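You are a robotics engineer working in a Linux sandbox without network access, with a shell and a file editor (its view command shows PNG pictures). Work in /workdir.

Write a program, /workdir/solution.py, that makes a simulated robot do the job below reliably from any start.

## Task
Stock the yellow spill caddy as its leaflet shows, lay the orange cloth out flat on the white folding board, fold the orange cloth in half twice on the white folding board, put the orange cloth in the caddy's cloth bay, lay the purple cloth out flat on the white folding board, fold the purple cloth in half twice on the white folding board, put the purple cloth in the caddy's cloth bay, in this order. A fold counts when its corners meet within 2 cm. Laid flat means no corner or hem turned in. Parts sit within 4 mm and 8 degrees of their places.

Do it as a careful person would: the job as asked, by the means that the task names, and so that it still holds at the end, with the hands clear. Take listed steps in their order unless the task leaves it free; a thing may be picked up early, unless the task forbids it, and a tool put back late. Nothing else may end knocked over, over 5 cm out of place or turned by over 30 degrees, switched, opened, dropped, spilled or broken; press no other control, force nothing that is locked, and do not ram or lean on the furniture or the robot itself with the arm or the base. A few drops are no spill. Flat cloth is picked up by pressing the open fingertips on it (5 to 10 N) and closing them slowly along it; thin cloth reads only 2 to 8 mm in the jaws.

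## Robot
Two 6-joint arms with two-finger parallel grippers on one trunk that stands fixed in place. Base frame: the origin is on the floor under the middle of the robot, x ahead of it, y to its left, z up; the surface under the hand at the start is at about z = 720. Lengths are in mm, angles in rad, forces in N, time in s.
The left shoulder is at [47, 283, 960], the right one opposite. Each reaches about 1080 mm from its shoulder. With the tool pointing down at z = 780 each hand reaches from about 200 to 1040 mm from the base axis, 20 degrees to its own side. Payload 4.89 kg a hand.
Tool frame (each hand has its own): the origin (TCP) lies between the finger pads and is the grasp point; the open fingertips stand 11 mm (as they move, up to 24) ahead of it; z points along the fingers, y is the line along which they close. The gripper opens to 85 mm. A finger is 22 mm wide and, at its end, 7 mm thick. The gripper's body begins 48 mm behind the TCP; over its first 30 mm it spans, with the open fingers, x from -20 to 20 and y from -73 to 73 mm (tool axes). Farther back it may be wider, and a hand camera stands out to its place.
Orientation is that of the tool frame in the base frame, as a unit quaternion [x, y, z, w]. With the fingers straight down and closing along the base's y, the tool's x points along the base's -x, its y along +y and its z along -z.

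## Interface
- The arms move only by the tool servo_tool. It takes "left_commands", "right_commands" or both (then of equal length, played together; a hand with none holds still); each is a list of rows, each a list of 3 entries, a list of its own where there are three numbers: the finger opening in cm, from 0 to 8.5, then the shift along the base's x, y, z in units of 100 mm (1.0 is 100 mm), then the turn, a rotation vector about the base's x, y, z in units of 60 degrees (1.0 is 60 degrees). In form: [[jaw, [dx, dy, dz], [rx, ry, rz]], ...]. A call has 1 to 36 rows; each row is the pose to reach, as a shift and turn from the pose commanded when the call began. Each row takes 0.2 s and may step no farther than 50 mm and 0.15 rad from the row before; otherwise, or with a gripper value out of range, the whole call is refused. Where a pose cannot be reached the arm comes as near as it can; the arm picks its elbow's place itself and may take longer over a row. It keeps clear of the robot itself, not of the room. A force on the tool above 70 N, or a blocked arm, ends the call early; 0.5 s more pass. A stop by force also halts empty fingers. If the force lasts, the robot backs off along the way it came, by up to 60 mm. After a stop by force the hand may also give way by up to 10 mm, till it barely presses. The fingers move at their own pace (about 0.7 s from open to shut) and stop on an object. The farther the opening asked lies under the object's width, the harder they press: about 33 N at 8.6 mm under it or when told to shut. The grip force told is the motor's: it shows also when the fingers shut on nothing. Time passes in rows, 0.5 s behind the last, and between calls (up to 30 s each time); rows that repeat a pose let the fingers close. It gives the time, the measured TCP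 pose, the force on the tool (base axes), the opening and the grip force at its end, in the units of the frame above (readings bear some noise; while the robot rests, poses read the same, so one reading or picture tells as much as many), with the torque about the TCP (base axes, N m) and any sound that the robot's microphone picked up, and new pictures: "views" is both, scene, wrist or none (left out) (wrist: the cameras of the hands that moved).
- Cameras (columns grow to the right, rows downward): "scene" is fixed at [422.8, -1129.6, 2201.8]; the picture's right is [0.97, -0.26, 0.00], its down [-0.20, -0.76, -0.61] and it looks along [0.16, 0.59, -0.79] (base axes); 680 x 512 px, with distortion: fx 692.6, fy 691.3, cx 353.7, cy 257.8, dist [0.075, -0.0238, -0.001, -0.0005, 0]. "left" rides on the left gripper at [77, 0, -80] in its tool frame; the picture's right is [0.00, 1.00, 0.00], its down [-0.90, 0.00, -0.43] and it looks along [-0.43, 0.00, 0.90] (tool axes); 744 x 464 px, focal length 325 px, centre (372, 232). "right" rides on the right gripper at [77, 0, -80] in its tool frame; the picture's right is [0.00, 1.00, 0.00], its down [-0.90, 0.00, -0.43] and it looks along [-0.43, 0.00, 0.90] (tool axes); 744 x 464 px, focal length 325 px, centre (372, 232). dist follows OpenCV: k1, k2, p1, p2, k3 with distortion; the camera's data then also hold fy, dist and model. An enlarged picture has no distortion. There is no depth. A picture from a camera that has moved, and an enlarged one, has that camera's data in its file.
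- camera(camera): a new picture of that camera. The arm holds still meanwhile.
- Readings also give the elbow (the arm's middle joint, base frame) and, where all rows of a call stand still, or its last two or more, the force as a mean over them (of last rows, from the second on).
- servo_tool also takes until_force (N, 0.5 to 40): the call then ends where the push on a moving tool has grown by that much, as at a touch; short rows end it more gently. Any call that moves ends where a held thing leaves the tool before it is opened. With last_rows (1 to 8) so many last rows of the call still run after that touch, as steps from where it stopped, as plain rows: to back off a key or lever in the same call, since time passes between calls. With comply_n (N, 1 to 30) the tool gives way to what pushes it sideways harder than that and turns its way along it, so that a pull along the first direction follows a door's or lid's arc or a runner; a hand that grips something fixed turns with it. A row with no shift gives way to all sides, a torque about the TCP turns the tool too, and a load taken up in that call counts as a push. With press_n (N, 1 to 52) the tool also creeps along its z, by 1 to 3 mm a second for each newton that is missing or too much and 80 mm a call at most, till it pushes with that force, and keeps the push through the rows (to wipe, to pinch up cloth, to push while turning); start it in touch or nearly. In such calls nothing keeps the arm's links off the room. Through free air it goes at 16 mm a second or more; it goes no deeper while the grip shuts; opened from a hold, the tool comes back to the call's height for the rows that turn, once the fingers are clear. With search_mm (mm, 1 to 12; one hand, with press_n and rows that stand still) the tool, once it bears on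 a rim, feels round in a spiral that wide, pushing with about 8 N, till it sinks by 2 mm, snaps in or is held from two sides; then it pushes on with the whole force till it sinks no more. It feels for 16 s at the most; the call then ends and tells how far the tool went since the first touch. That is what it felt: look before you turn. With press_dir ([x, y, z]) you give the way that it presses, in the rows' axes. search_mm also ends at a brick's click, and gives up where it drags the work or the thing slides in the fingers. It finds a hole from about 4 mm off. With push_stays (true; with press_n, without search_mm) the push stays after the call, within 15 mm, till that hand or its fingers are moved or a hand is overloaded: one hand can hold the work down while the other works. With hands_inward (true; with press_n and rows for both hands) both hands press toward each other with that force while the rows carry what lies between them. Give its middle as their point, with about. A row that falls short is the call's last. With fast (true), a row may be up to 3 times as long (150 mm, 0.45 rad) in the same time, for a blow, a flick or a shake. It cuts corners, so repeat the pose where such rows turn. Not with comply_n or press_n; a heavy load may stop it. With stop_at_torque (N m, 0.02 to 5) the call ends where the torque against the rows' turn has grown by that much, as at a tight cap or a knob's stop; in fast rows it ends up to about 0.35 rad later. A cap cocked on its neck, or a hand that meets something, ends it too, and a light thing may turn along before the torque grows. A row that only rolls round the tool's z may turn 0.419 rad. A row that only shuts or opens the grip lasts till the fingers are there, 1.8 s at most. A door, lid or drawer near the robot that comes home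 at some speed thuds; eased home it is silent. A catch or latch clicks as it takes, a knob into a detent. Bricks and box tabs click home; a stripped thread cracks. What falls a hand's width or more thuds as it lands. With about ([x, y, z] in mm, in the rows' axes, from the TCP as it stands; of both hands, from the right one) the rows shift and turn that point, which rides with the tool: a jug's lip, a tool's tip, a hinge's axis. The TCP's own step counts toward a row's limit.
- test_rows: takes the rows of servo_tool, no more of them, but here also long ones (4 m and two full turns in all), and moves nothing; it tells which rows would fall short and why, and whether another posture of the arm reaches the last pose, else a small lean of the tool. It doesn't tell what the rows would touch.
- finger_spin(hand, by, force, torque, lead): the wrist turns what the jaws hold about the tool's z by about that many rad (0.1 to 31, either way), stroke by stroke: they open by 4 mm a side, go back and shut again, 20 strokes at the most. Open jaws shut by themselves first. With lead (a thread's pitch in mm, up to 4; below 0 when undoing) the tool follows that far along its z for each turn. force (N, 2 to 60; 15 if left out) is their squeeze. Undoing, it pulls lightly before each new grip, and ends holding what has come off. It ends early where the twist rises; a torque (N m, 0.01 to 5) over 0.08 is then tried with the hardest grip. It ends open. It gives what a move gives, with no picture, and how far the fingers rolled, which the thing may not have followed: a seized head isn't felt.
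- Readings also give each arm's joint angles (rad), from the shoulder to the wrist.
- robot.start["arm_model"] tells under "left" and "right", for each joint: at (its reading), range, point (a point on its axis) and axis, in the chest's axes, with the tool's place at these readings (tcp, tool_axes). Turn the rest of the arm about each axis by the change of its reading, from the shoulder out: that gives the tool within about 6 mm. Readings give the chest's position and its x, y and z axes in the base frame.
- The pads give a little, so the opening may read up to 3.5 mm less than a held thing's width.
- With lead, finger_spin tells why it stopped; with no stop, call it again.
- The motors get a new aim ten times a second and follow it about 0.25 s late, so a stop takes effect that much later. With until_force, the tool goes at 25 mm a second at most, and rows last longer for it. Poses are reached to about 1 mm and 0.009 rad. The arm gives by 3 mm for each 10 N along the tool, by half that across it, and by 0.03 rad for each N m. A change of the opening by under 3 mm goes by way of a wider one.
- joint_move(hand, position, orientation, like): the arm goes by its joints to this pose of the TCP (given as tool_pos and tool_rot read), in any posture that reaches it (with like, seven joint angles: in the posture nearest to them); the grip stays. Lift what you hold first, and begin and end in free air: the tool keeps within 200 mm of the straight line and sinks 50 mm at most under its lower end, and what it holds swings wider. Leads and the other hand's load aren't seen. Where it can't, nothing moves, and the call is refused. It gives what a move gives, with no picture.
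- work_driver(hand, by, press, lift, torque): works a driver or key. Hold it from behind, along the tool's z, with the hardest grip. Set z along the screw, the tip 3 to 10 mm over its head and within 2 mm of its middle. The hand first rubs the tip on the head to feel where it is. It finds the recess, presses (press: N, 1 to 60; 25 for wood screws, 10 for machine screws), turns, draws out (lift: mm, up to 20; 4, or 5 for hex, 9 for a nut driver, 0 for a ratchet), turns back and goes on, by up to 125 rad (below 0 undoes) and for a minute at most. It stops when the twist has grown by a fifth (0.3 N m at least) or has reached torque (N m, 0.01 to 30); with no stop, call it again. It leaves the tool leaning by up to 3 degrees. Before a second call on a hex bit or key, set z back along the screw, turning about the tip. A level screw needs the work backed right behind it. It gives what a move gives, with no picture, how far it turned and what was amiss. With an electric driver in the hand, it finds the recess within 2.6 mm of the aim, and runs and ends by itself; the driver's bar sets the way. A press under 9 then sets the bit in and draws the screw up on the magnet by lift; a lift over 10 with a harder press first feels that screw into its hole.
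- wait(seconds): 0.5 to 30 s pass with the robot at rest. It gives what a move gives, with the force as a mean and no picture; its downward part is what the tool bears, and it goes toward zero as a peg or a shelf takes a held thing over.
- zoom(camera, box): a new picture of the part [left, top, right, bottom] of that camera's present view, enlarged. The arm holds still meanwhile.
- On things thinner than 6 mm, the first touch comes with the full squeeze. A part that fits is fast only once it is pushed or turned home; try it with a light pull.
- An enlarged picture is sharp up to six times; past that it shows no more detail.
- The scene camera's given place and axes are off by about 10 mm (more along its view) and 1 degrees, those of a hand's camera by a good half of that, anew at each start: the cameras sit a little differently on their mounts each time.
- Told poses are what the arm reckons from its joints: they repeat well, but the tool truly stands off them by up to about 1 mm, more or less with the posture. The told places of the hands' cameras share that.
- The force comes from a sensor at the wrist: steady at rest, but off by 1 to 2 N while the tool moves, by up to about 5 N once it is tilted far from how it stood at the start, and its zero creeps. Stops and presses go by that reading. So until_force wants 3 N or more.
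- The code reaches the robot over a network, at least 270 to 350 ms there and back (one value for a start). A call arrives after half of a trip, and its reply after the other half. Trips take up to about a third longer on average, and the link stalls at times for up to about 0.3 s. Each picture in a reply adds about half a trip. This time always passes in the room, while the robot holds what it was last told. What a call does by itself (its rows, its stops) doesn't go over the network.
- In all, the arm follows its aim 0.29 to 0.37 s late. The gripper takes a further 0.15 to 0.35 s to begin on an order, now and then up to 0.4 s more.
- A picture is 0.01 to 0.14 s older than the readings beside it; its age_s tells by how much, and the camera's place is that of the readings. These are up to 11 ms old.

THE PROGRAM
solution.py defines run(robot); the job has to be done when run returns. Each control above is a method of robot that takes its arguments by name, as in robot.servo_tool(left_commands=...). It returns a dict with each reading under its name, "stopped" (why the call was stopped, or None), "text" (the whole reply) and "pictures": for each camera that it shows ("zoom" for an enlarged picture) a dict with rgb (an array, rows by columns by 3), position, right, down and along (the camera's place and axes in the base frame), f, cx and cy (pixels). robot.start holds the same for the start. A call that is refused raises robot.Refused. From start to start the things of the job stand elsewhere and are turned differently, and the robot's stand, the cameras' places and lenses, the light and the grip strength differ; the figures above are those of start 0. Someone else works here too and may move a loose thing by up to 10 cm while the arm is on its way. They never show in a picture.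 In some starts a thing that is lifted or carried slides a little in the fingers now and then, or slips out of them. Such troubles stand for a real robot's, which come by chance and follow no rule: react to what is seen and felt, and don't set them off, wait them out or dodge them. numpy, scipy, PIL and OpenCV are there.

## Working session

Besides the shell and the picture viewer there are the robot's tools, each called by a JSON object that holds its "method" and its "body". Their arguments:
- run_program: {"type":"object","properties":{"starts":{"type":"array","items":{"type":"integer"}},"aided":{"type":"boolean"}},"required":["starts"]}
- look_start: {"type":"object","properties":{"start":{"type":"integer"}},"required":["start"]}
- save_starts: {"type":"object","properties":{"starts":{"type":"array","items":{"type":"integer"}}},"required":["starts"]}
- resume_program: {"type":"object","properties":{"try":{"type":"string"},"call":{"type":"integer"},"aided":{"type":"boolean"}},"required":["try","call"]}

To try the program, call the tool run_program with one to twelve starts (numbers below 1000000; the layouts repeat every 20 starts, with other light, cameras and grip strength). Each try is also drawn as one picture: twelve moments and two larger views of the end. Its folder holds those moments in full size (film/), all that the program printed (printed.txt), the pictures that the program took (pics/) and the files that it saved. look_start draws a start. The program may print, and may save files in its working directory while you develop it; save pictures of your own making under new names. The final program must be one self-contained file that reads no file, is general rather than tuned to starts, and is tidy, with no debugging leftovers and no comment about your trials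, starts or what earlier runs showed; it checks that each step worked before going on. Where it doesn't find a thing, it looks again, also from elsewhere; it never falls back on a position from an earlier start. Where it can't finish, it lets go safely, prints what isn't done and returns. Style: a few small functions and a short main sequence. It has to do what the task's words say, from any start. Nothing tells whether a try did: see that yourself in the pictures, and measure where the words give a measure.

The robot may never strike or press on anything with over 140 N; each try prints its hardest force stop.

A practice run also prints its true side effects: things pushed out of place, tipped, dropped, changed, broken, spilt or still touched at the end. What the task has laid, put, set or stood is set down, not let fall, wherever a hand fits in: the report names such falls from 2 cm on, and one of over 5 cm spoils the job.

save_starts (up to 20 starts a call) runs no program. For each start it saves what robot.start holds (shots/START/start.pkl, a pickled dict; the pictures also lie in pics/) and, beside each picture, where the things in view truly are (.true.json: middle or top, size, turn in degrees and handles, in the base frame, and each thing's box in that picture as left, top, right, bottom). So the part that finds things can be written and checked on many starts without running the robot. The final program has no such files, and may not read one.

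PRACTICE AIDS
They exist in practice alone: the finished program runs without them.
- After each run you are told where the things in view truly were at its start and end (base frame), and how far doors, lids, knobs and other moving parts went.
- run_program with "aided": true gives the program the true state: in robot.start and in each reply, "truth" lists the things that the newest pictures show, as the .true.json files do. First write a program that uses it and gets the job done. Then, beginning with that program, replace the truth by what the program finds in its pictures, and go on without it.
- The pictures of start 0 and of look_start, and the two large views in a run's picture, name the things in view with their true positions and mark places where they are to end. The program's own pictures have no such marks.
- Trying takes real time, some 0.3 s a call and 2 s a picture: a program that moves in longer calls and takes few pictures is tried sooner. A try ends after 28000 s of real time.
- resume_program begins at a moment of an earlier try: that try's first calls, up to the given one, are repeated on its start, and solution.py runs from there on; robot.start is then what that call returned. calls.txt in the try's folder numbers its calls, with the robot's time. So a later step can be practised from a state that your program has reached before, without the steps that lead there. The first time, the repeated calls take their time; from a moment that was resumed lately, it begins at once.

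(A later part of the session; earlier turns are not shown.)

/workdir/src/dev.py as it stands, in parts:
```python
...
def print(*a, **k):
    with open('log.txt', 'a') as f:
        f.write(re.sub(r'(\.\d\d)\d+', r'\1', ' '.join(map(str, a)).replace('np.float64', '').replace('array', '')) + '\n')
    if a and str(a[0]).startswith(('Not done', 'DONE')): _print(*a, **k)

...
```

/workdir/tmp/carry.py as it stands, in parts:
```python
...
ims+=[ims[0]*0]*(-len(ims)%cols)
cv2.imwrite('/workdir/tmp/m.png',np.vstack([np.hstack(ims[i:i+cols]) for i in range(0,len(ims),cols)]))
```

{"method": "run_program", "body": {"starts": [105,106,107,108,109,110,111,112,113,114,115,116], "aided": false}}

```text
start 105: the program ran to its end; ended at 2716 s after 1208 calls; force stops 0; side effects: none; picture: runs/085_start105/film.png
truly, at the start (base frame, mm): spill caddy middle [812.0, -410.0, 735.0], turned -91.0 degrees; granule shaker middle [924.0, -221.0, 772.0], turned -94.0 degrees; degreaser bottle middle [754.0, -234.0, 767.0], turned -101.0 degrees; glove tube middle [640.0, -244.0, 762.0], turned -89.0 degrees; waste bag tube middle [833.0, -256.0, 762.0], turned -100.0 degrees; test strip tube middle [811.0, -185.0, 755.0], turned -77.0 degrees; bag tie tube middle [703.0, -243.0, 757.0], turned -96.0 degrees; orange cloth middle [704.0, 321.0, 736.0], its own corners [[745.0, 402.0, 721.0], [621.0, 398.0, 721.0], [648.0, 230.0, 724.0], [787.0, 245.0, 747.0]], 34% lying open; white folding board top [785.0, 30.0, 723.0], turned -90.0 degrees; caddy's cloth bay top [813.0, -379.0, 724.0], turned -91.0 degrees; purple cloth middle [919.0, 318.0, 733.0], its own corners [[958.0, 425.0, 732.0], [866.0, 414.0, 721.0], [864.0, 229.0, 721.0], [1009.0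, 255.0, 721.0]], 34% lying open
truly, at the end (base frame, mm): spill caddy middle [812.0, -410.0, 735.0], turned -91.0 degrees; granule shaker middle [943.0, -500.0, 776.0], turned -93.0 degrees; degreaser bottle middle [876.0, -499.0, 771.0], turned -91.0 degrees; glove tube middle [815.0, -499.0, 766.0], turned -92.0 degrees; waste bag tube middle [762.0, -498.0, 766.0], turned -89.0 degrees; test strip tube middle [712.0, -497.0, 759.0], turned -91.0 degrees; bag tie tube middle [671.0, -496.0, 761.0], turned -92.0 degrees; orange cloth middle [891.0, -381.0, 730.0], its own corners [[823.0, -313.0, 727.0], [813.0, -320.0, 727.0], [816.0, -322.0, 737.0], [823.0, -330.0, 733.0]], 28% lying open; white folding board top [785.0, 30.0, 723.0], turned -90.0 degrees; caddy's cloth bay top [813.0, -379.0, 724.0], turned -91.0 degrees; purple cloth middle [811.0, 11.0, 728.0], its own corners [[662.0, 115.0, 740.0], [928.0, 137.0, 726.0], [932.0, -132.0, 729.0], [684.0, -37.0, 724.0]], 72% lying open
Done: stock the caddy
Setback: the edge of the orange cloth was missed or crumpled.
Done: lay out, fold and stow the orange cloth
Stopped, because the purple cloth is not folded in the bay. Not done: lay out, fold and stow the purple cloth

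start 106: the program ran to its end; ended at 1334 s after 582 calls; force stops 0; side effects: none; picture: runs/085_start106/film.png
truly, at the start (base frame, mm): spill caddy middle [855.0, -402.0, 735.0], turned -98.0 degrees; granule shaker middle [958.0, -213.0, 772.0], turned -74.0 degrees; degreaser bottle middle [762.0, -207.0, 767.0], turned -107.0 degrees; glove tube middle [650.0, -187.0, 762.0], turned -90.0 degrees; waste bag tube middle [876.0, -213.0, 762.0], turned -100.0 degrees; test strip tube middle [829.0, -184.0, 755.0], turned -91.0 degrees; bag tie tube middle [695.0, -186.0, 757.0], turned -88.0 degrees; orange cloth middle [704.0, 321.0, 736.0], its own corners [[745.0, 402.0, 721.0], [621.0, 398.0, 721.0], [648.0, 230.0, 724.0], [787.0, 245.0, 747.0]], 34% lying open; white folding board top [785.0, 30.0, 723.0], turned -90.0 degrees; caddy's cloth bay top [859.0, -371.0, 724.0], turned -98.0 degrees; purple cloth middle [919.0, 318.0, 733.0], its own corners [[958.0, 425.0, 732.0], [866.0, 414.0, 721.0], [864.0, 229.0, 721.0], [1009.0, 255.0, 721.0]], 34% lying open
truly, at the end (base frame, mm): spill caddy middle [855.0, -402.0, 735.0], turned -98.0 degrees; granule shaker middle [973.0, -507.0, 776.0], turned -101.0 degrees; degreaser bottle middle [907.0, -497.0, 771.0], turned -98.0 degrees; glove tube middle [846.0, -490.0, 766.0], turned -100.0 degrees; waste bag tube middle [793.0, -483.0, 766.0], turned -99.0 degrees; test strip tube middle [746.0, -475.0, 759.0], turned -99.0 degrees; bag tie tube middle [703.0, -469.0, 761.0], turned -100.0 degrees; orange cloth middle [932.0, -382.0, 730.0], its own corners [[873.0, -305.0, 725.0], [860.0, -316.0, 727.0], [868.0, -312.0, 734.0], [872.0, -324.0, 735.0]], 28% lying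 open; white folding board top [785.0, 30.0, 723.0], turned -90.0 degrees; caddy's cloth bay top [859.0, -371.0, 724.0], turned -98.0 degrees; purple cloth middle [772.0, -356.0, 731.0], its own corners [[852.0, -310.0, 725.0], [841.0, -305.0, 743.0], [854.0, -306.0, 731.0], [852.0, -308.0, 726.0]], 26% lying open
Done: stock the caddy
Done: lay out, fold and stow the orange cloth
Done: lay out, fold and stow the purple cloth

start 107: the program ran to its end; ended at 1235 s after 537 calls; force stops 0; side effects: none; picture: runs/085_start107/film.png
truly, at the start (base frame, mm): spill caddy middle [845.0, -418.0, 735.0], turned -113.0 degrees; granule shaker middle [984.0, -198.0, 772.0], turned -77.0 degrees; degreaser bottle middle [756.0, -195.0, 767.0], turned -85.0 degrees; glove tube middle [652.0, -196.0, 762.0], turned -92.0 degrees; waste bag tube middle [876.0, -207.0, 762.0], turned -92.0 degrees; test strip tube middle [829.0, -188.0, 755.0], turned -73.0 degrees; bag tie tube middle [704.0, -217.0, 757.0], turned -93.0 degrees; orange cloth middle [704.0, 321.0, 736.0], its own corners [[745.0, 402.0, 721.0], [621.0, 398.0, 721.0], [648.0, 230.0, 724.0], [787.0, 245.0, 747.0]], 34% lying open; white folding board top [785.0, 30.0, 723.0], turned -90.0 degrees; caddy's cloth bay top [857.0, -390.0, 724.0], turned -113.0 degrees; purple cloth middle [919.0, 318.0, 733.0], its own corners [[958.0, 425.0, 732.0], [866.0, 414.0, 721.0], [864.0, 229.0, 721.0], [1009.0, 255.0, 721.0]], 34% lying open
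truly, at the end (base frame, mm): spill caddy middle [845.0, -418.0, 735.0], turned -113.0 degrees; granule shaker middle [931.0, -550.0, 776.0], turned -114.0 degrees; degreaser bottle middle [870.0, -524.0, 771.0], turned -114.0 degrees; glove tube middle [814.0, -501.0, 766.0], turned -113.0 degrees; waste bag tube middle [765.0, -480.0, 766.0], turned -113.0 degrees; test strip tube middle [721.0, -461.0, 759.0], turned -113.0 degrees; bag tie tube middle [682.0, -444.0, 761.0], turned -113.0 degrees; orange cloth middle [927.0, -419.0, 730.0], its own corners [[887.0, -338.0, 733.0], [886.0, -338.0, 725.0], [882.0, -332.0, 726.0], [883.0, -337.0, 729.0]], 28% lying open; white folding board top [785.0, 30.0, 723.0], turned -90.0 degrees; caddy's cloth bay top [857.0, -390.0, 724.0], turned -113.0 degrees; purple cloth middle [783.0, -359.0, 731.0], its own corners [[871.0, -329.0, 731.0], [863.0, -331.0, 739.0], [872.0, -332.0, 736.0], [873.0, -332.0, 732.0]], 27% lying open
Done: stock the caddy
Done: lay out, fold and stow the orange cloth
Setback: the cloth is not in the fingers.
Done: lay out, fold and stow the purple cloth

start 108: the program ran to its end; ended at 1660 s after 700 calls; force stops 0; side effects: none; picture: runs/085_start108/film.png
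truly, at the start (base frame, mm): spill caddy middle [853.0, -386.0, 735.0], turned -93.0 degrees; granule shaker middle [954.0, -205.0, 772.0], turned -81.0 degrees; degreaser bottle middle [766.0, -205.0, 767.0], turned -100.0 degrees; glove tube middle [623.0, -229.0, 762.0], turned -89.0 degrees; waste bag tube middle [878.0, -184.0, 762.0], turned -85.0 degrees; test strip tube middle [815.0, -217.0, 755.0], turned -87.0 degrees; bag tie tube middle [675.0, -219.0, 757.0], turned -90.0 degrees; orange cloth middle [704.0, 321.0, 736.0], its own corners [[745.0, 402.0, 721.0], [621.0, 398.0, 721.0], [648.0, 230.0, 724.0], [787.0, 245.0, 747.0]], 34% lying open; white folding board top [785.0, 30.0, 723.0], turned -90.0 degrees; caddy's cloth bay top [854.0, -355.0, 724.0], turned -93.0 degrees; purple cloth middle [919.0, 318.0, 733.0], its own corners [[958.0, 425.0, 732.0], [866.0, 414.0, 721.0], [864.0, 229.0, 721.0], [1009.0, 255.0, 721.0]], 34% lying open
truly, at the end (base frame, mm): spill caddy middle [853.0, -386.0, 735.0], turned -93.0 degrees; granule shaker middle [979.0, -480.0, 776.0], turned -96.0 degrees; degreaser bottle middle [913.0, -477.0, 771.0], turned -94.0 degrees; glove tube middle [853.0, -473.0, 766.0], turned -95.0 degrees; waste bag tube middle [798.0, -469.0, 766.0], turned -96.0 degrees; test strip tube middle [751.0, -468.0, 759.0], turned -94.0 degrees; bag tie tube middle [707.0, -465.0, 761.0], turned -96.0 degrees; orange cloth middle [930.0, -357.0, 729.0], its own corners [[858.0, -281.0, 731.0], [867.0, -287.0, 727.0], [873.0, -292.0, 725.0], [865.0, -298.0, 736.0]], 27% lying open; white folding board top [785.0, 30.0, 723.0], turned -90.0 degrees; caddy's cloth bay top [854.0, -355.0, 724.0], turned -93.0 degrees; purple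 cloth middle [778.0, -348.0, 729.0], its own corners [[848.0, -290.0, 725.0], [837.0, -289.0, 725.0], [855.0, -291.0, 738.0], [848.0, -281.0, 726.0]], 28% lying open
Done: stock the caddy
Done: lay out, fold and stow the orange cloth
Setback: the cloth is not in the fingers.
Done: lay out, fold and stow the purple cloth

start 109: the program ran to its end; ended at 1031 s after 461 calls; force stops 0; side effects: none; picture: runs/085_start109/film.png
truly, at the start (base frame, mm): spill caddy middle [809.0, -415.0, 735.0], turned -98.0 degrees; granule shaker middle [948.0, -226.0, 772.0], turned -99.0 degrees; degreaser bottle middle [760.0, -209.0, 767.0], turned -101.0 degrees; glove tube middle [648.0, -213.0, 762.0], turned -81.0 degrees; waste bag tube middle [872.0, -222.0, 762.0], turned -100.0 degrees; test strip tube middle [828.0, -188.0, 755.0], turned -86.0 degrees; bag tie tube middle [698.0, -224.0, 757.0], turned -79.0 degrees; orange cloth middle [704.0, 321.0, 736.0], its own corners [[745.0, 402.0, 721.0], [621.0, 398.0, 721.0], [648.0, 230.0, 724.0], [787.0, 245.0, 747.0]], 34% lying open; white folding board top [785.0, 30.0, 723.0], turned -90.0 degrees; caddy's cloth bay top [814.0, -384.0, 724.0], turned -98.0 degrees; purple cloth middle [919.0, 318.0, 733.0], its own corners [[958.0, 425.0, 732.0], [866.0, 414.0, 721.0], [864.0, 229.0, 721.0], [1009.0, 255.0, 721.0]], 34% lying open
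truly, at the end (base frame, mm): spill caddy middle [809.0, -415.0, 735.0], turned -98.0 degrees; granule shaker middle [925.0, -522.0, 776.0], turned -100.0 degrees; degreaser bottle middle [860.0, -511.0, 771.0], turned -99.0 degrees; glove tube middle [800.0, -502.0, 766.0], turned -101.0 degrees; waste bag tube middle [747.0, -495.0, 766.0], turned -99.0 degrees; test strip tube middle [699.0, -488.0, 759.0], turned -99.0 degrees; bag tie tube middle [658.0, -481.0, 761.0], turned -100.0 degrees; orange cloth middle [889.0, -397.0, 730.0], its own corners [[835.0, -318.0, 742.0], [837.0, -327.0, 725.0], [830.0, -322.0, 726.0], [832.0, -325.0, 732.0]], 27% lying open; white folding board top [785.0, 30.0, 723.0], turned -90.0 degrees; caddy's cloth bay top [814.0, -384.0, 724.0], turned -98.0 degrees; purple cloth middle [735.0, -368.0, 730.0], its own corners [[824.0, -321.0, 725.0], [809.0, -314.0, 725.0], [809.0, -322.0, 736.0], [811.0, -315.0, 727.0]], 26% lying open
Done: stock the caddy
Done: lay out, fold and stow the orange cloth
Setback: the cloth is not in the fingers.
Done: lay out, fold and stow the purple cloth

start 110: the program ran to its end; ended at 1052 s after 460 calls; force stops 0; side effects: none; picture: runs/085_start110/film.png
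truly, at the start (base frame, mm): spill caddy middle [861.0, -396.0, 735.0], turned -87.0 degrees; granule shaker middle [977.0, -211.0, 772.0], turned -96.0 degrees; degreaser bottle middle [745.0, -197.0, 767.0], turned -67.0 degrees; glove tube middle [629.0, -261.0, 762.0], turned -107.0 degrees; waste bag tube middle [864.0, -202.0, 762.0], turned -95.0 degrees; test strip tube middle [803.0, -193.0, 755.0], turned -88.0 degrees; bag tie tube middle [691.0, -214.0, 757.0], turned -85.0 degrees; orange cloth middle [704.0, 321.0, 736.0], its own corners [[745.0, 402.0, 721.0], [621.0, 398.0, 721.0], [648.0, 230.0, 724.0], [787.0, 245.0, 747.0]], 34% lying open; white folding board top [785.0, 30.0, 723.0], turned -90.0 degrees; caddy's cloth bay top [860.0, -365.0, 724.0], turned -87.0 degrees; purple cloth middle [919.0, 318.0, 733.0], its own corners [[958.0, 425.0, 732.0], [866.0, 414.0, 721.0], [864.0, 229.0, 721.0], [1009.0, 255.0, 721.0]], 34% lying open
truly, at the end (base frame, mm): spill caddy middle [861.0, -396.0, 735.0], turned -87.0 degrees; granule shaker middle [998.0, -476.0, 776.0], turned -87.0 degrees; degreaser bottle middle [930.0, -480.0, 771.0], turned -87.0 degrees; glove tube middle [872.0, -484.0, 766.0], turned -88.0 degrees; waste bag tube middle [817.0, -487.0, 766.0], turned -87.0 degrees; test strip tube middle [769.0, -489.0, 759.0], turned -88.0 degrees; bag tie tube middle [725.0, -491.0, 761.0], turned -89.0 degrees; orange cloth middle [930.0, -363.0, 730.0], its own corners [[857.0, -299.0, 725.0], [853.0, -302.0, 729.0], [854.0, -303.0, 734.0], [864.0, -308.0, 737.0]], 27% lying open; white folding board top [785.0, 30.0, 723.0], turned -90.0 degrees; caddy's cloth bay top [860.0, -365.0, 724.0], turned -87.0 degrees; purple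 cloth middle [777.0, -369.0, 729.0], its own corners [[840.0, -305.0, 743.0], [848.0, -294.0, 730.0], [842.0, -305.0, 725.0], [835.0, -311.0, 741.0]], 28% lying open
Done: stock the caddy
Done: lay out, fold and stow the orange cloth
Done: lay out, fold and stow the purple cloth

start 111: the program ran to its end; ended at 1043 s after 463 calls; force stops 0; side effects: none; picture: runs/085_start111/film.png
truly, at the start (base frame, mm): spill caddy middle [808.0, -377.0, 735.0], turned -94.0 degrees; granule shaker middle [938.0, -198.0, 772.0], turned -96.0 degrees; degreaser bottle middle [764.0, -209.0, 767.0], turned -94.0 degrees; glove tube middle [631.0, -205.0, 762.0], turned -85.0 degrees; waste bag tube middle [873.0, -182.0, 762.0], turned -87.0 degrees; test strip tube middle [824.0, -199.0, 755.0], turned -82.0 degrees; bag tie tube middle [713.0, -188.0, 757.0], turned -107.0 degrees; orange cloth middle [704.0, 321.0, 736.0], its own corners [[745.0, 402.0, 721.0], [621.0, 398.0, 721.0], [648.0, 230.0, 724.0], [787.0, 245.0, 747.0]], 34% lying open; white folding board top [785.0, 30.0, 723.0], turned -90.0 degrees; caddy's cloth bay top [810.0, -346.0, 724.0], turned -94.0 degrees; purple cloth middle [919.0, 318.0, 733.0], its own corners [[958.0, 425.0, 732.0], [866.0, 414.0, 721.0], [864.0, 229.0, 721.0], [1009.0, 255.0, 721.0]], 34% lying open
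truly, at the end (base frame, mm): spill caddy middle [808.0, -377.0, 735.0], turned -94.0 degrees; granule shaker middle [933.0, -473.0, 776.0], turned -94.0 degrees; degreaser bottle middle [866.0, -469.0, 771.0], turned -94.0 degrees; glove tube middle [807.0, -464.0, 766.0], turned -94.0 degrees; waste bag tube middle [753.0, -462.0, 766.0], turned -91.0 degrees; test strip tube middle [704.0, -459.0, 759.0], turned -93.0 degrees; bag tie tube middle [662.0, -455.0, 761.0], turned -93.0 degrees; orange cloth middle [886.0, -352.0, 730.0], its own corners [[822.0, -280.0, 725.0], [820.0, -282.0, 731.0], [824.0, -282.0, 736.0], [830.0, -286.0, 737.0]], 27% lying open; white folding board top [785.0, 30.0, 723.0], turned -90.0 degrees; caddy's cloth bay top [810.0, -346.0, 724.0], turned -94.0 degrees; purple cloth middle [729.0, -339.0, 730.0], its own corners [[799.0, -276.0, 726.0], [787.0, -281.0, 741.0], [802.0, -278.0, 729.0], [810.0, -283.0, 729.0]], 26% lying open
Done: stock the caddy
Done: lay out, fold and stow the orange cloth
Setback: the cloth is not in the fingers.
Done: lay out, fold and stow the purple cloth

start 112: the program ran to its end; ended at 1136 s after 499 calls; force stops 0; side effects: none; picture: runs/085_start112/film.png
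truly, at the start (base frame, mm): spill caddy middle [830.0, -419.0, 735.0], turned -97.0 degrees; granule shaker middle [927.0, -228.0, 772.0], turned -107.0 degrees; degreaser bottle middle [766.0, -196.0, 767.0], turned -77.0 degrees; glove tube middle [634.0, -189.0, 762.0], turned -87.0 degrees; waste bag tube middle [859.0, -180.0, 762.0], turned -92.0 degrees; test strip tube middle [770.0, -251.0, 755.0], turned -87.0 degrees; bag tie tube middle [664.0, -239.0, 757.0], turned -99.0 degrees; orange cloth middle [704.0, 321.0, 736.0], its own corners [[745.0, 402.0, 721.0], [621.0, 398.0, 721.0], [648.0, 230.0, 724.0], [787.0, 245.0, 747.0]], 34% lying open; white folding board top [785.0, 30.0, 723.0], turned -90.0 degrees; caddy's cloth bay top [834.0, -388.0, 724.0], turned -97.0 degrees; purple cloth middle [919.0, 318.0, 733.0], its own corners [[958.0, 425.0, 732.0], [866.0, 414.0, 721.0], [864.0, 229.0, 721.0], [1009.0, 255.0, 721.0]], 34% lying open
truly, at the end (base frame, mm): spill caddy middle [830.0, -419.0, 735.0], turned -97.0 degrees; granule shaker middle [951.0, -521.0, 776.0], turned -97.0 degrees; degreaser bottle middle [884.0, -513.0, 771.0], turned -98.0 degrees; glove tube middle [824.0, -506.0, 766.0], turned -98.0 degrees; waste bag tube middle [771.0, -500.0, 766.0], turned -98.0 degrees; test strip tube middle [723.0, -495.0, 759.0], turned -97.0 degrees; bag tie tube middle [679.0, -489.0, 761.0], turned -96.0 degrees; orange cloth middle [906.0, -397.0, 729.0], its own corners [[850.0, -318.0, 729.0], [848.0, -320.0, 733.0], [850.0, -321.0, 735.0], [858.0, -326.0, 738.0]], 27% lying open; white folding board top [785.0, 30.0, 723.0], turned -90.0 degrees; caddy's cloth bay top [834.0, -388.0, 724.0], turned -97.0 degrees; purple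 cloth middle [752.0, -378.0, 730.0], its own corners [[830.0, -327.0, 728.0], [819.0, -322.0, 736.0], [833.0, -324.0, 730.0], [832.0, -329.0, 729.0]], 27% lying open
Done: stock the caddy
Done: lay out, fold and stow the orange cloth
Setback: the cloth is not in the fingers.
Done: lay out, fold and stow the purple cloth

start 113: the program ran to its end; ended at 948 s after 427 calls; force stops 0; side effects: none; picture: runs/085_start113/film.png
truly, at the start (base frame, mm): spill caddy middle [792.0, -415.0, 735.0], turned -92.0 degrees; granule shaker middle [985.0, -201.0, 772.0], turned -112.0 degrees; degreaser bottle middle [751.0, -218.0, 767.0], turned -102.0 degrees; glove tube middle [663.0, -254.0, 762.0], turned -84.0 degrees; waste bag tube middle [867.0, -249.0, 762.0], turned -86.0 degrees; test strip tube middle [878.0, -188.0, 755.0], turned -101.0 degrees; bag tie tube middle [644.0, -201.0, 757.0], turned -65.0 degrees; orange cloth middle [704.0, 321.0, 736.0], its own corners [[745.0, 402.0, 721.0], [621.0, 398.0, 721.0], [648.0, 230.0, 724.0], [787.0, 245.0, 747.0]], 34% lying open; white folding board top [785.0, 30.0, 723.0], turned -90.0 degrees; caddy's cloth bay top [793.0, -384.0, 724.0], turned -92.0 degrees; purple cloth middle [919.0, 318.0, 733.0], its own corners [[958.0, 425.0, 732.0], [866.0, 414.0, 721.0], [864.0, 229.0, 721.0], [1009.0, 255.0, 721.0]], 34% lying open
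truly, at the end (base frame, mm): spill caddy middle [792.0, -415.0, 735.0], turned -92.0 degrees; granule shaker middle [920.0, -508.0, 776.0], turned -93.0 degrees; degreaser bottle middle [852.0, -506.0, 771.0], turned -92.0 degrees; glove tube middle [793.0, -504.0, 766.0], turned -92.0 degrees; waste bag tube middle [739.0, -502.0, 766.0], turned -92.0 degrees; test strip tube middle [691.0, -500.0, 759.0], turned -90.0 degrees; bag tie tube middle [647.0, -498.0, 761.0], turned -92.0 degrees; orange cloth middle [873.0, -388.0, 729.0], its own corners [[802.0, -328.0, 725.0], [796.0, -339.0, 730.0], [795.0, -329.0, 733.0], [807.0, -326.0, 735.0]], 28% lying open; white folding board top [785.0, 30.0, 723.0], turned -90.0 degrees; caddy's cloth bay top [793.0, -384.0, 724.0], turned -92.0 degrees; purple cloth middle [707.0, -383.0, 730.0], its own corners [[776.0, -319.0, 728.0], [776.0, -322.0, 728.0], [784.0, -324.0, 726.0], [771.0, -319.0, 725.0]], 28% lying open
Done: stock the caddy
Done: lay out, fold and stow the orange cloth
Setback: the cloth is not in the fingers.
Done: lay out, fold and stow the purple cloth

start 114: the program ran to its end; ended at 1306 s after 573 calls; force stops 0; side effects: none; picture: runs/085_start114/film.png
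truly, at the start (base frame, mm): spill caddy middle [785.0, -417.0, 735.0], turned -97.0 degrees; granule shaker middle [946.0, -228.0, 772.0], turned -105.0 degrees; degreaser bottle middle [768.0, -189.0, 767.0], turned -91.0 degrees; glove tube middle [638.0, -205.0, 762.0], turned -84.0 degrees; waste bag tube middle [878.0, -240.0, 762.0], turned -107.0 degrees; test strip tube middle [819.0, -196.0, 755.0], turned -111.0 degrees; bag tie tube middle [697.0, -197.0, 757.0], turned -84.0 degrees; orange cloth middle [704.0, 321.0, 736.0], its own corners [[745.0, 402.0, 721.0], [621.0, 398.0, 721.0], [648.0, 230.0, 724.0], [787.0, 245.0, 747.0]], 34% lying open; white folding board top [785.0, 30.0, 723.0], turned -90.0 degrees; caddy's cloth bay top [789.0, -387.0, 724.0], turned -97.0 degrees; purple cloth middle [919.0, 318.0, 733.0], its own corners [[958.0, 425.0, 732.0], [866.0, 414.0, 721.0], [864.0, 229.0, 721.0], [1009.0, 255.0, 721.0]], 34% lying open
truly, at the end (base frame, mm): spill caddy middle [785.0, -417.0, 735.0], turned -97.0 degrees; granule shaker middle [903.0, -521.0, 776.0], turned -98.0 degrees; degreaser bottle middle [838.0, -512.0, 771.0], turned -98.0 degrees; glove tube middle [778.0, -505.0, 766.0], turned -96.0 degrees; waste bag tube middle [723.0, -499.0, 766.0], turned -96.0 degrees; test strip tube middle [677.0, -492.0, 759.0], turned -95.0 degrees; bag tie tube middle [634.0, -487.0, 761.0], turned -97.0 degrees; orange cloth middle [863.0, -398.0, 729.0], its own corners [[816.0, -317.0, 725.0], [808.0, -319.0, 726.0], [801.0, -319.0, 731.0], [808.0, -330.0, 733.0]], 28% lying open; white folding board top [785.0, 30.0, 723.0], turned -90.0 degrees; caddy's cloth bay top [789.0, -387.0, 724.0], turned -97.0 degrees;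 purple cloth middle [703.0, -376.0, 729.0], its own corners [[780.0, -331.0, 731.0], [780.0, -328.0, 729.0], [791.0, -330.0, 728.0], [778.0, -322.0, 726.0]], 28% lying open
Setback: a move was stopped (stopped in row 8 (right hand): the held thing left the tool; the commanded pose is now the measured one).
Setback: the granule shaker was not gripped.
Done: stock the caddy
Setback: the edge of the orange cloth was missed or crumpled.
Done: lay out, fold and stow the orange cloth
Setback: the cloth is not in the fingers.
Done: lay out, fold and stow the purple cloth

start 115: the program ran to its end; ended at 1110 s after 486 calls; force stops 0; side effects: none; picture: runs/085_start115/film.png
truly, at the start (base frame, mm): spill caddy middle [848.0, -409.0, 735.0], turned -75.0 degrees; granule shaker middle [945.0, -192.0, 772.0], turned -87.0 degrees; degreaser bottle middle [764.0, -193.0, 767.0], turned -91.0 degrees; glove tube middle [631.0, -203.0, 762.0], turned -119.0 degrees; waste bag tube middle [885.0, -189.0, 762.0], turned -93.0 degrees; test strip tube middle [844.0, -180.0, 755.0], turned -84.0 degrees; bag tie tube middle [714.0, -187.0, 757.0], turned -87.0 degrees; orange cloth middle [704.0, 321.0, 736.0], its own corners [[745.0, 402.0, 721.0], [621.0, 398.0, 721.0], [648.0, 230.0, 724.0], [787.0, 245.0, 747.0]], 34% lying open; white folding board top [785.0, 30.0, 723.0], turned -90.0 degrees; caddy's cloth bay top [840.0, -379.0, 724.0], turned -75.0 degrees; purple cloth middle [919.0, 318.0, 733.0], its own corners [[958.0, 425.0, 732.0], [866.0, 414.0, 721.0], [864.0, 229.0, 721.0], [1009.0, 255.0, 721.0]], 34% lying open
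truly, at the end (base frame, mm): spill caddy middle [848.0, -409.0, 735.0], turned -75.0 degrees; granule shaker middle [997.0, -461.0, 776.0], turned -76.0 degrees; degreaser bottle middle [931.0, -477.0, 771.0], turned -75.0 degrees; glove tube middle [873.0, -493.0, 766.0], turned -74.0 degrees; waste bag tube middle [822.0, -506.0, 766.0], turned -75.0 degrees; test strip tube middle [774.0, -518.0, 759.0], turned -75.0 degrees; bag tie tube middle [734.0, -529.0, 761.0], turned -74.0 degrees; orange cloth middle [913.0, -360.0, 730.0], its own corners [[828.0, -311.0, 725.0], [822.0, -323.0, 732.0], [834.0, -309.0, 731.0], [840.0, -328.0, 735.0]], 28% lying open; white folding board top [785.0, 30.0, 723.0], turned -90.0 degrees; caddy's cloth bay top [840.0, -379.0, 724.0], turned -75.0 degrees; purple cloth middle [755.0, -401.0, 731.0], its own corners [[803.0, -323.0, 727.0], [804.0, -331.0, 734.0], [811.0, -324.0, 730.0], [813.0, -323.0, 728.0]], 27% lying open
Done: stock the caddy
Done: lay out, fold and stow the orange cloth
Setback: the cloth is not in the fingers.
Done: lay out, fold and stow the purple cloth

start 116: the program ran to its end; ended at 1034 s after 468 calls; force stops 0; side effects: none; picture: runs/085_start116/film.png
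truly, at the start (base frame, mm): spill caddy middle [773.0, -411.0, 735.0], turned -93.0 degrees; granule shaker middle [929.0, -229.0, 772.0], turned -83.0 degrees; degreaser bottle middle [763.0, -233.0, 767.0], turned -105.0 degrees; glove tube middle [617.0, -235.0, 762.0], turned -92.0 degrees; waste bag tube middle [869.0, -204.0, 762.0], turned -75.0 degrees; test strip tube middle [816.0, -181.0, 755.0], turned -82.0 degrees; bag tie tube middle [672.0, -226.0, 757.0], turned -104.0 degrees; orange cloth middle [704.0, 322.0, 736.0], its own corners [[745.0, 402.0, 721.0], [621.0, 399.0, 721.0], [648.0, 231.0, 724.0], [787.0, 245.0, 747.0]], 34% lying open; white folding board top [785.0, 30.0, 723.0], turned -90.0 degrees; caddy's cloth bay top [774.0, -380.0, 724.0], turned -93.0 degrees; purple cloth middle [918.0, 319.0, 733.0], its own corners [[958.0, 426.0, 732.0], [865.0, 414.0, 721.0], [864.0, 229.0, 721.0], [1009.0, 256.0, 721.0]], 34% lying open
truly, at the end (base frame, mm): spill caddy middle [773.0, -411.0, 735.0], turned -93.0 degrees; granule shaker middle [899.0, -506.0, 776.0], turned -94.0 degrees; degreaser bottle middle [832.0, -502.0, 771.0], turned -93.0 degrees; glove tube middle [771.0, -499.0, 766.0], turned -94.0 degrees; waste bag tube middle [718.0, -496.0, 766.0], turned -94.0 degrees; test strip tube middle [670.0, -494.0, 759.0], turned -93.0 degrees; bag tie tube middle [627.0, -490.0, 761.0], turned -92.0 degrees; orange cloth middle [849.0, -381.0, 729.0], its own corners [[788.0, -311.0, 741.0], [789.0, -313.0, 725.0], [780.0, -312.0, 727.0], [788.0, -312.0, 731.0]], 28% lying open; white folding board top [785.0, 30.0, 723.0], turned -90.0 degrees; caddy's cloth bay top [774.0, -380.0, 724.0], turned -93.0 degrees; purple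 cloth middle [693.0, -373.0, 729.0], its own corners [[764.0, -313.0, 730.0], [766.0, -310.0, 727.0], [770.0, -313.0, 727.0], [750.0, -310.0, 725.0]], 28% lying open
Done: stock the caddy
Done: lay out, fold and stow the orange cloth
Setback: the cloth is not in the fingers.
Done: lay out, fold and stow the purple cloth
```

```bash
cd /workdir; cp solution.py old/final_085.py; cat > tmp/e085.py <<'E'
import numpy as np
D={105:([[823,-313,727],[813,-320,727],[816,-322,737],[823,-330,733]],),
106:([[873,-305,725],[860,-316,727],[868,-312,734],[872,-324,735]],[[852,-310,725],[841,-305,743],[854,-306,731],[852,-308,726]]),
107:([[887,-338,733],[886,-338,725],[882,-332,726],[883,-337,729]],[[871,-329,731],[863,-331,739],[872,-332,736],[873,-332,732]]),
108:([[858,-281,731],[867,-287,727],[873,-292,725],[865,-298,736]],[[848,-290,725],[837,-289,725],[855,-291,738],[848,-281,726]]),
109:([[835,-318,742],[837,-327,725],[830,-322,726],[832,-325,732]],[[824,-321,725],[809,-314,725],[809,-322,736],[811,-315,727]]),
110:([[857,-299,725],[853,-302,729],[854,-303,734],[864,-308,737]],[[840,-305,743],[848,-294,730],[842,-305,725],[835,-311,741]]),
111:([[822,-280,725],[820,-282,731],[824,-282,736],[830,-286,737]],[[799,-276,726],[787,-281,741],[802,-278,729],[810,-283,729]]),
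112:([[850,-318,729],[848,-320,733],[850,-321,735],[858,-326,738]],[[830,-327,728],[819,-322,736],[833,-324,730],[832,-329,729]]),
113:([[802,-328,725],[796,-339,730],[795,-329,733],[807,-326,735]],[[776,-319,728],[776,-322,728],[784,-324,726],[771,-319,725]]),
114:([[816,-317,725],[808,-319,726],[801,-319,731],[808,-330,733]],[[780,-331,731],[780,-328,729],[791,-330,728],[778,-322,726]]),
115:([[828,-311,725],[822,-323,732],[834,-309,731],[840,-328,735]],[[803,-323,727],[804,-331,734],[811,-324,730],[813,-323,728]]),
116:([[788,-311,741],[789,-313,725],[780,-312,727],[788,-312,731]],[[764,-313,730],[766,-310,727],[770,-313,727],[750,-310,725]])}
for s,cs in D.items():
    out=[]
    for c in cs:
        c=np.array(c,float); d=np.linalg.norm(c[:,None]-c[None],axis=2); dxy=np.linalg.norm((c[:,None]-c[None])[...,:2],axis=2)
        out.append('3D %.1f xy %.1f pairs %s'%(d.max(),dxy.max(),d[np.triu_indices(4,1)].round().astype(int)))
    print(s,' | '.join(out))
E
python3 tmp/e085.py; for s in 105 106 108 113; do ls -l --time-style=full-iso runs/085_start$s/film.png runs/085_start$s/solution.py| awk '{print $7,$9}'; done; python3 - <<'E'
import glob,os,cv2,numpy as np
ims=[]
zs=sorted(glob.glob('runs/085_start105/pics/*zoom.png'),key=lambda f:int(os.path.basename(f).split('_')[0]))
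print(len(zs))
for f in zs[-60:]:
    im=cv2.imread(f); h,w=im.shape[:2]; k=min(200/w,160/h); im=cv2.resize(im,(int(w*k),int(h*k)),interpolation=cv2.INTER_AREA)
    im=cv2.LUT(im,(255*(np.arange(256)/255)**0.6).astype(np.uint8)); c=np.zeros((150,200,3),np.uint8); c[:min(150,im.shape[0]),:im.shape[1]]=im[:150]
    cv2.putText(c,os.path.basename(f)[:-9],(2,14),0,0.5,(0,255,255),1); ims.append(c)
ims+=[ims[0]*0]*(-len(ims)%10)
cv2.imwrite('tmp/m.png',np.vstack([np.hstack(ims[i:i+10]) for i in range(0,len(ims),10)]))
E
```

```text
105 3D 18.0 xy 17.0 pairs [12 15 18 11 15 11]
106 3D 21.5 xy 19.0 pairs [17 12 21 11 16 13] | 3D 21.7 xy 13.0 pairs [22  7  2 18 20  6]
107 3D 10.5 xy 7.8 pairs [ 8 10  6  7  5  6] | 3D 12.2 xy 10.0 pairs [11  6  4 10 12  4]
108 3D 19.5 xy 18.6 pairs [12 20 19  8 14 15] | 3D 22.3 xy 18.1 pairs [11 15  9 22 14 17]
109 3D 19.3 xy 9.2 pairs [19 17 13  9  9  7] | 3D 18.6 xy 16.6 pairs [17 19 14 14  3 12]
110 3D 16.6 xy 12.5 pairs [ 6 10 17  5 15 12] | 3D 24.1 xy 21.4 pairs [19 18  8 13 24 18]
111 3D 15.6 xy 10.8 pairs [ 7 11 16  6 12  7] | 3D 26.0 xy 23.1 pairs [20  5 13 19 26  9]
112 3D 14.5 xy 11.7 pairs [ 5  7 14  3 13 10] | 3D 16.3 xy 14.8 pairs [14  5  3 15 16  5]
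113 3D 17.7 xy 17.0 pairs [13 11 11 10 18 13] | 3D 14.0 xy 13.9 pairs [ 3 10  6  8  7 14]
114 3D 17.2 xy 15.3 pairs [ 8 16 17  9 13 13] | 3D 15.4 xy 15.3 pairs [ 4 11 10 11  7 15]
115 3D 23.1 xy 20.8 pairs [15  9 23 18 19 20] | 3D 13.5 xy 12.0 pairs [11  9 10 11 13  3]
116 3D 16.2 xy 9.1 pairs [16 16 10  9  6  9] | 3D 20.3 xy 20.2 pairs [ 5  7 15  5 16 20]
00:00:00.000000000 runs/085_start105/film.png
12:48:06.117230225 runs/085_start105/solution.py
00:00:00.000000000 runs/085_start106/film.png
12:48:03.825606087 runs/085_start106/solution.py
00:00:00.000000000 runs/085_start108/film.png
12:48:05.923629116 runs/085_start108/solution.py
00:00:00.000000000 runs/085_start113/film.png
12:48:06.480260194 runs/085_start113/solution.py
72
```

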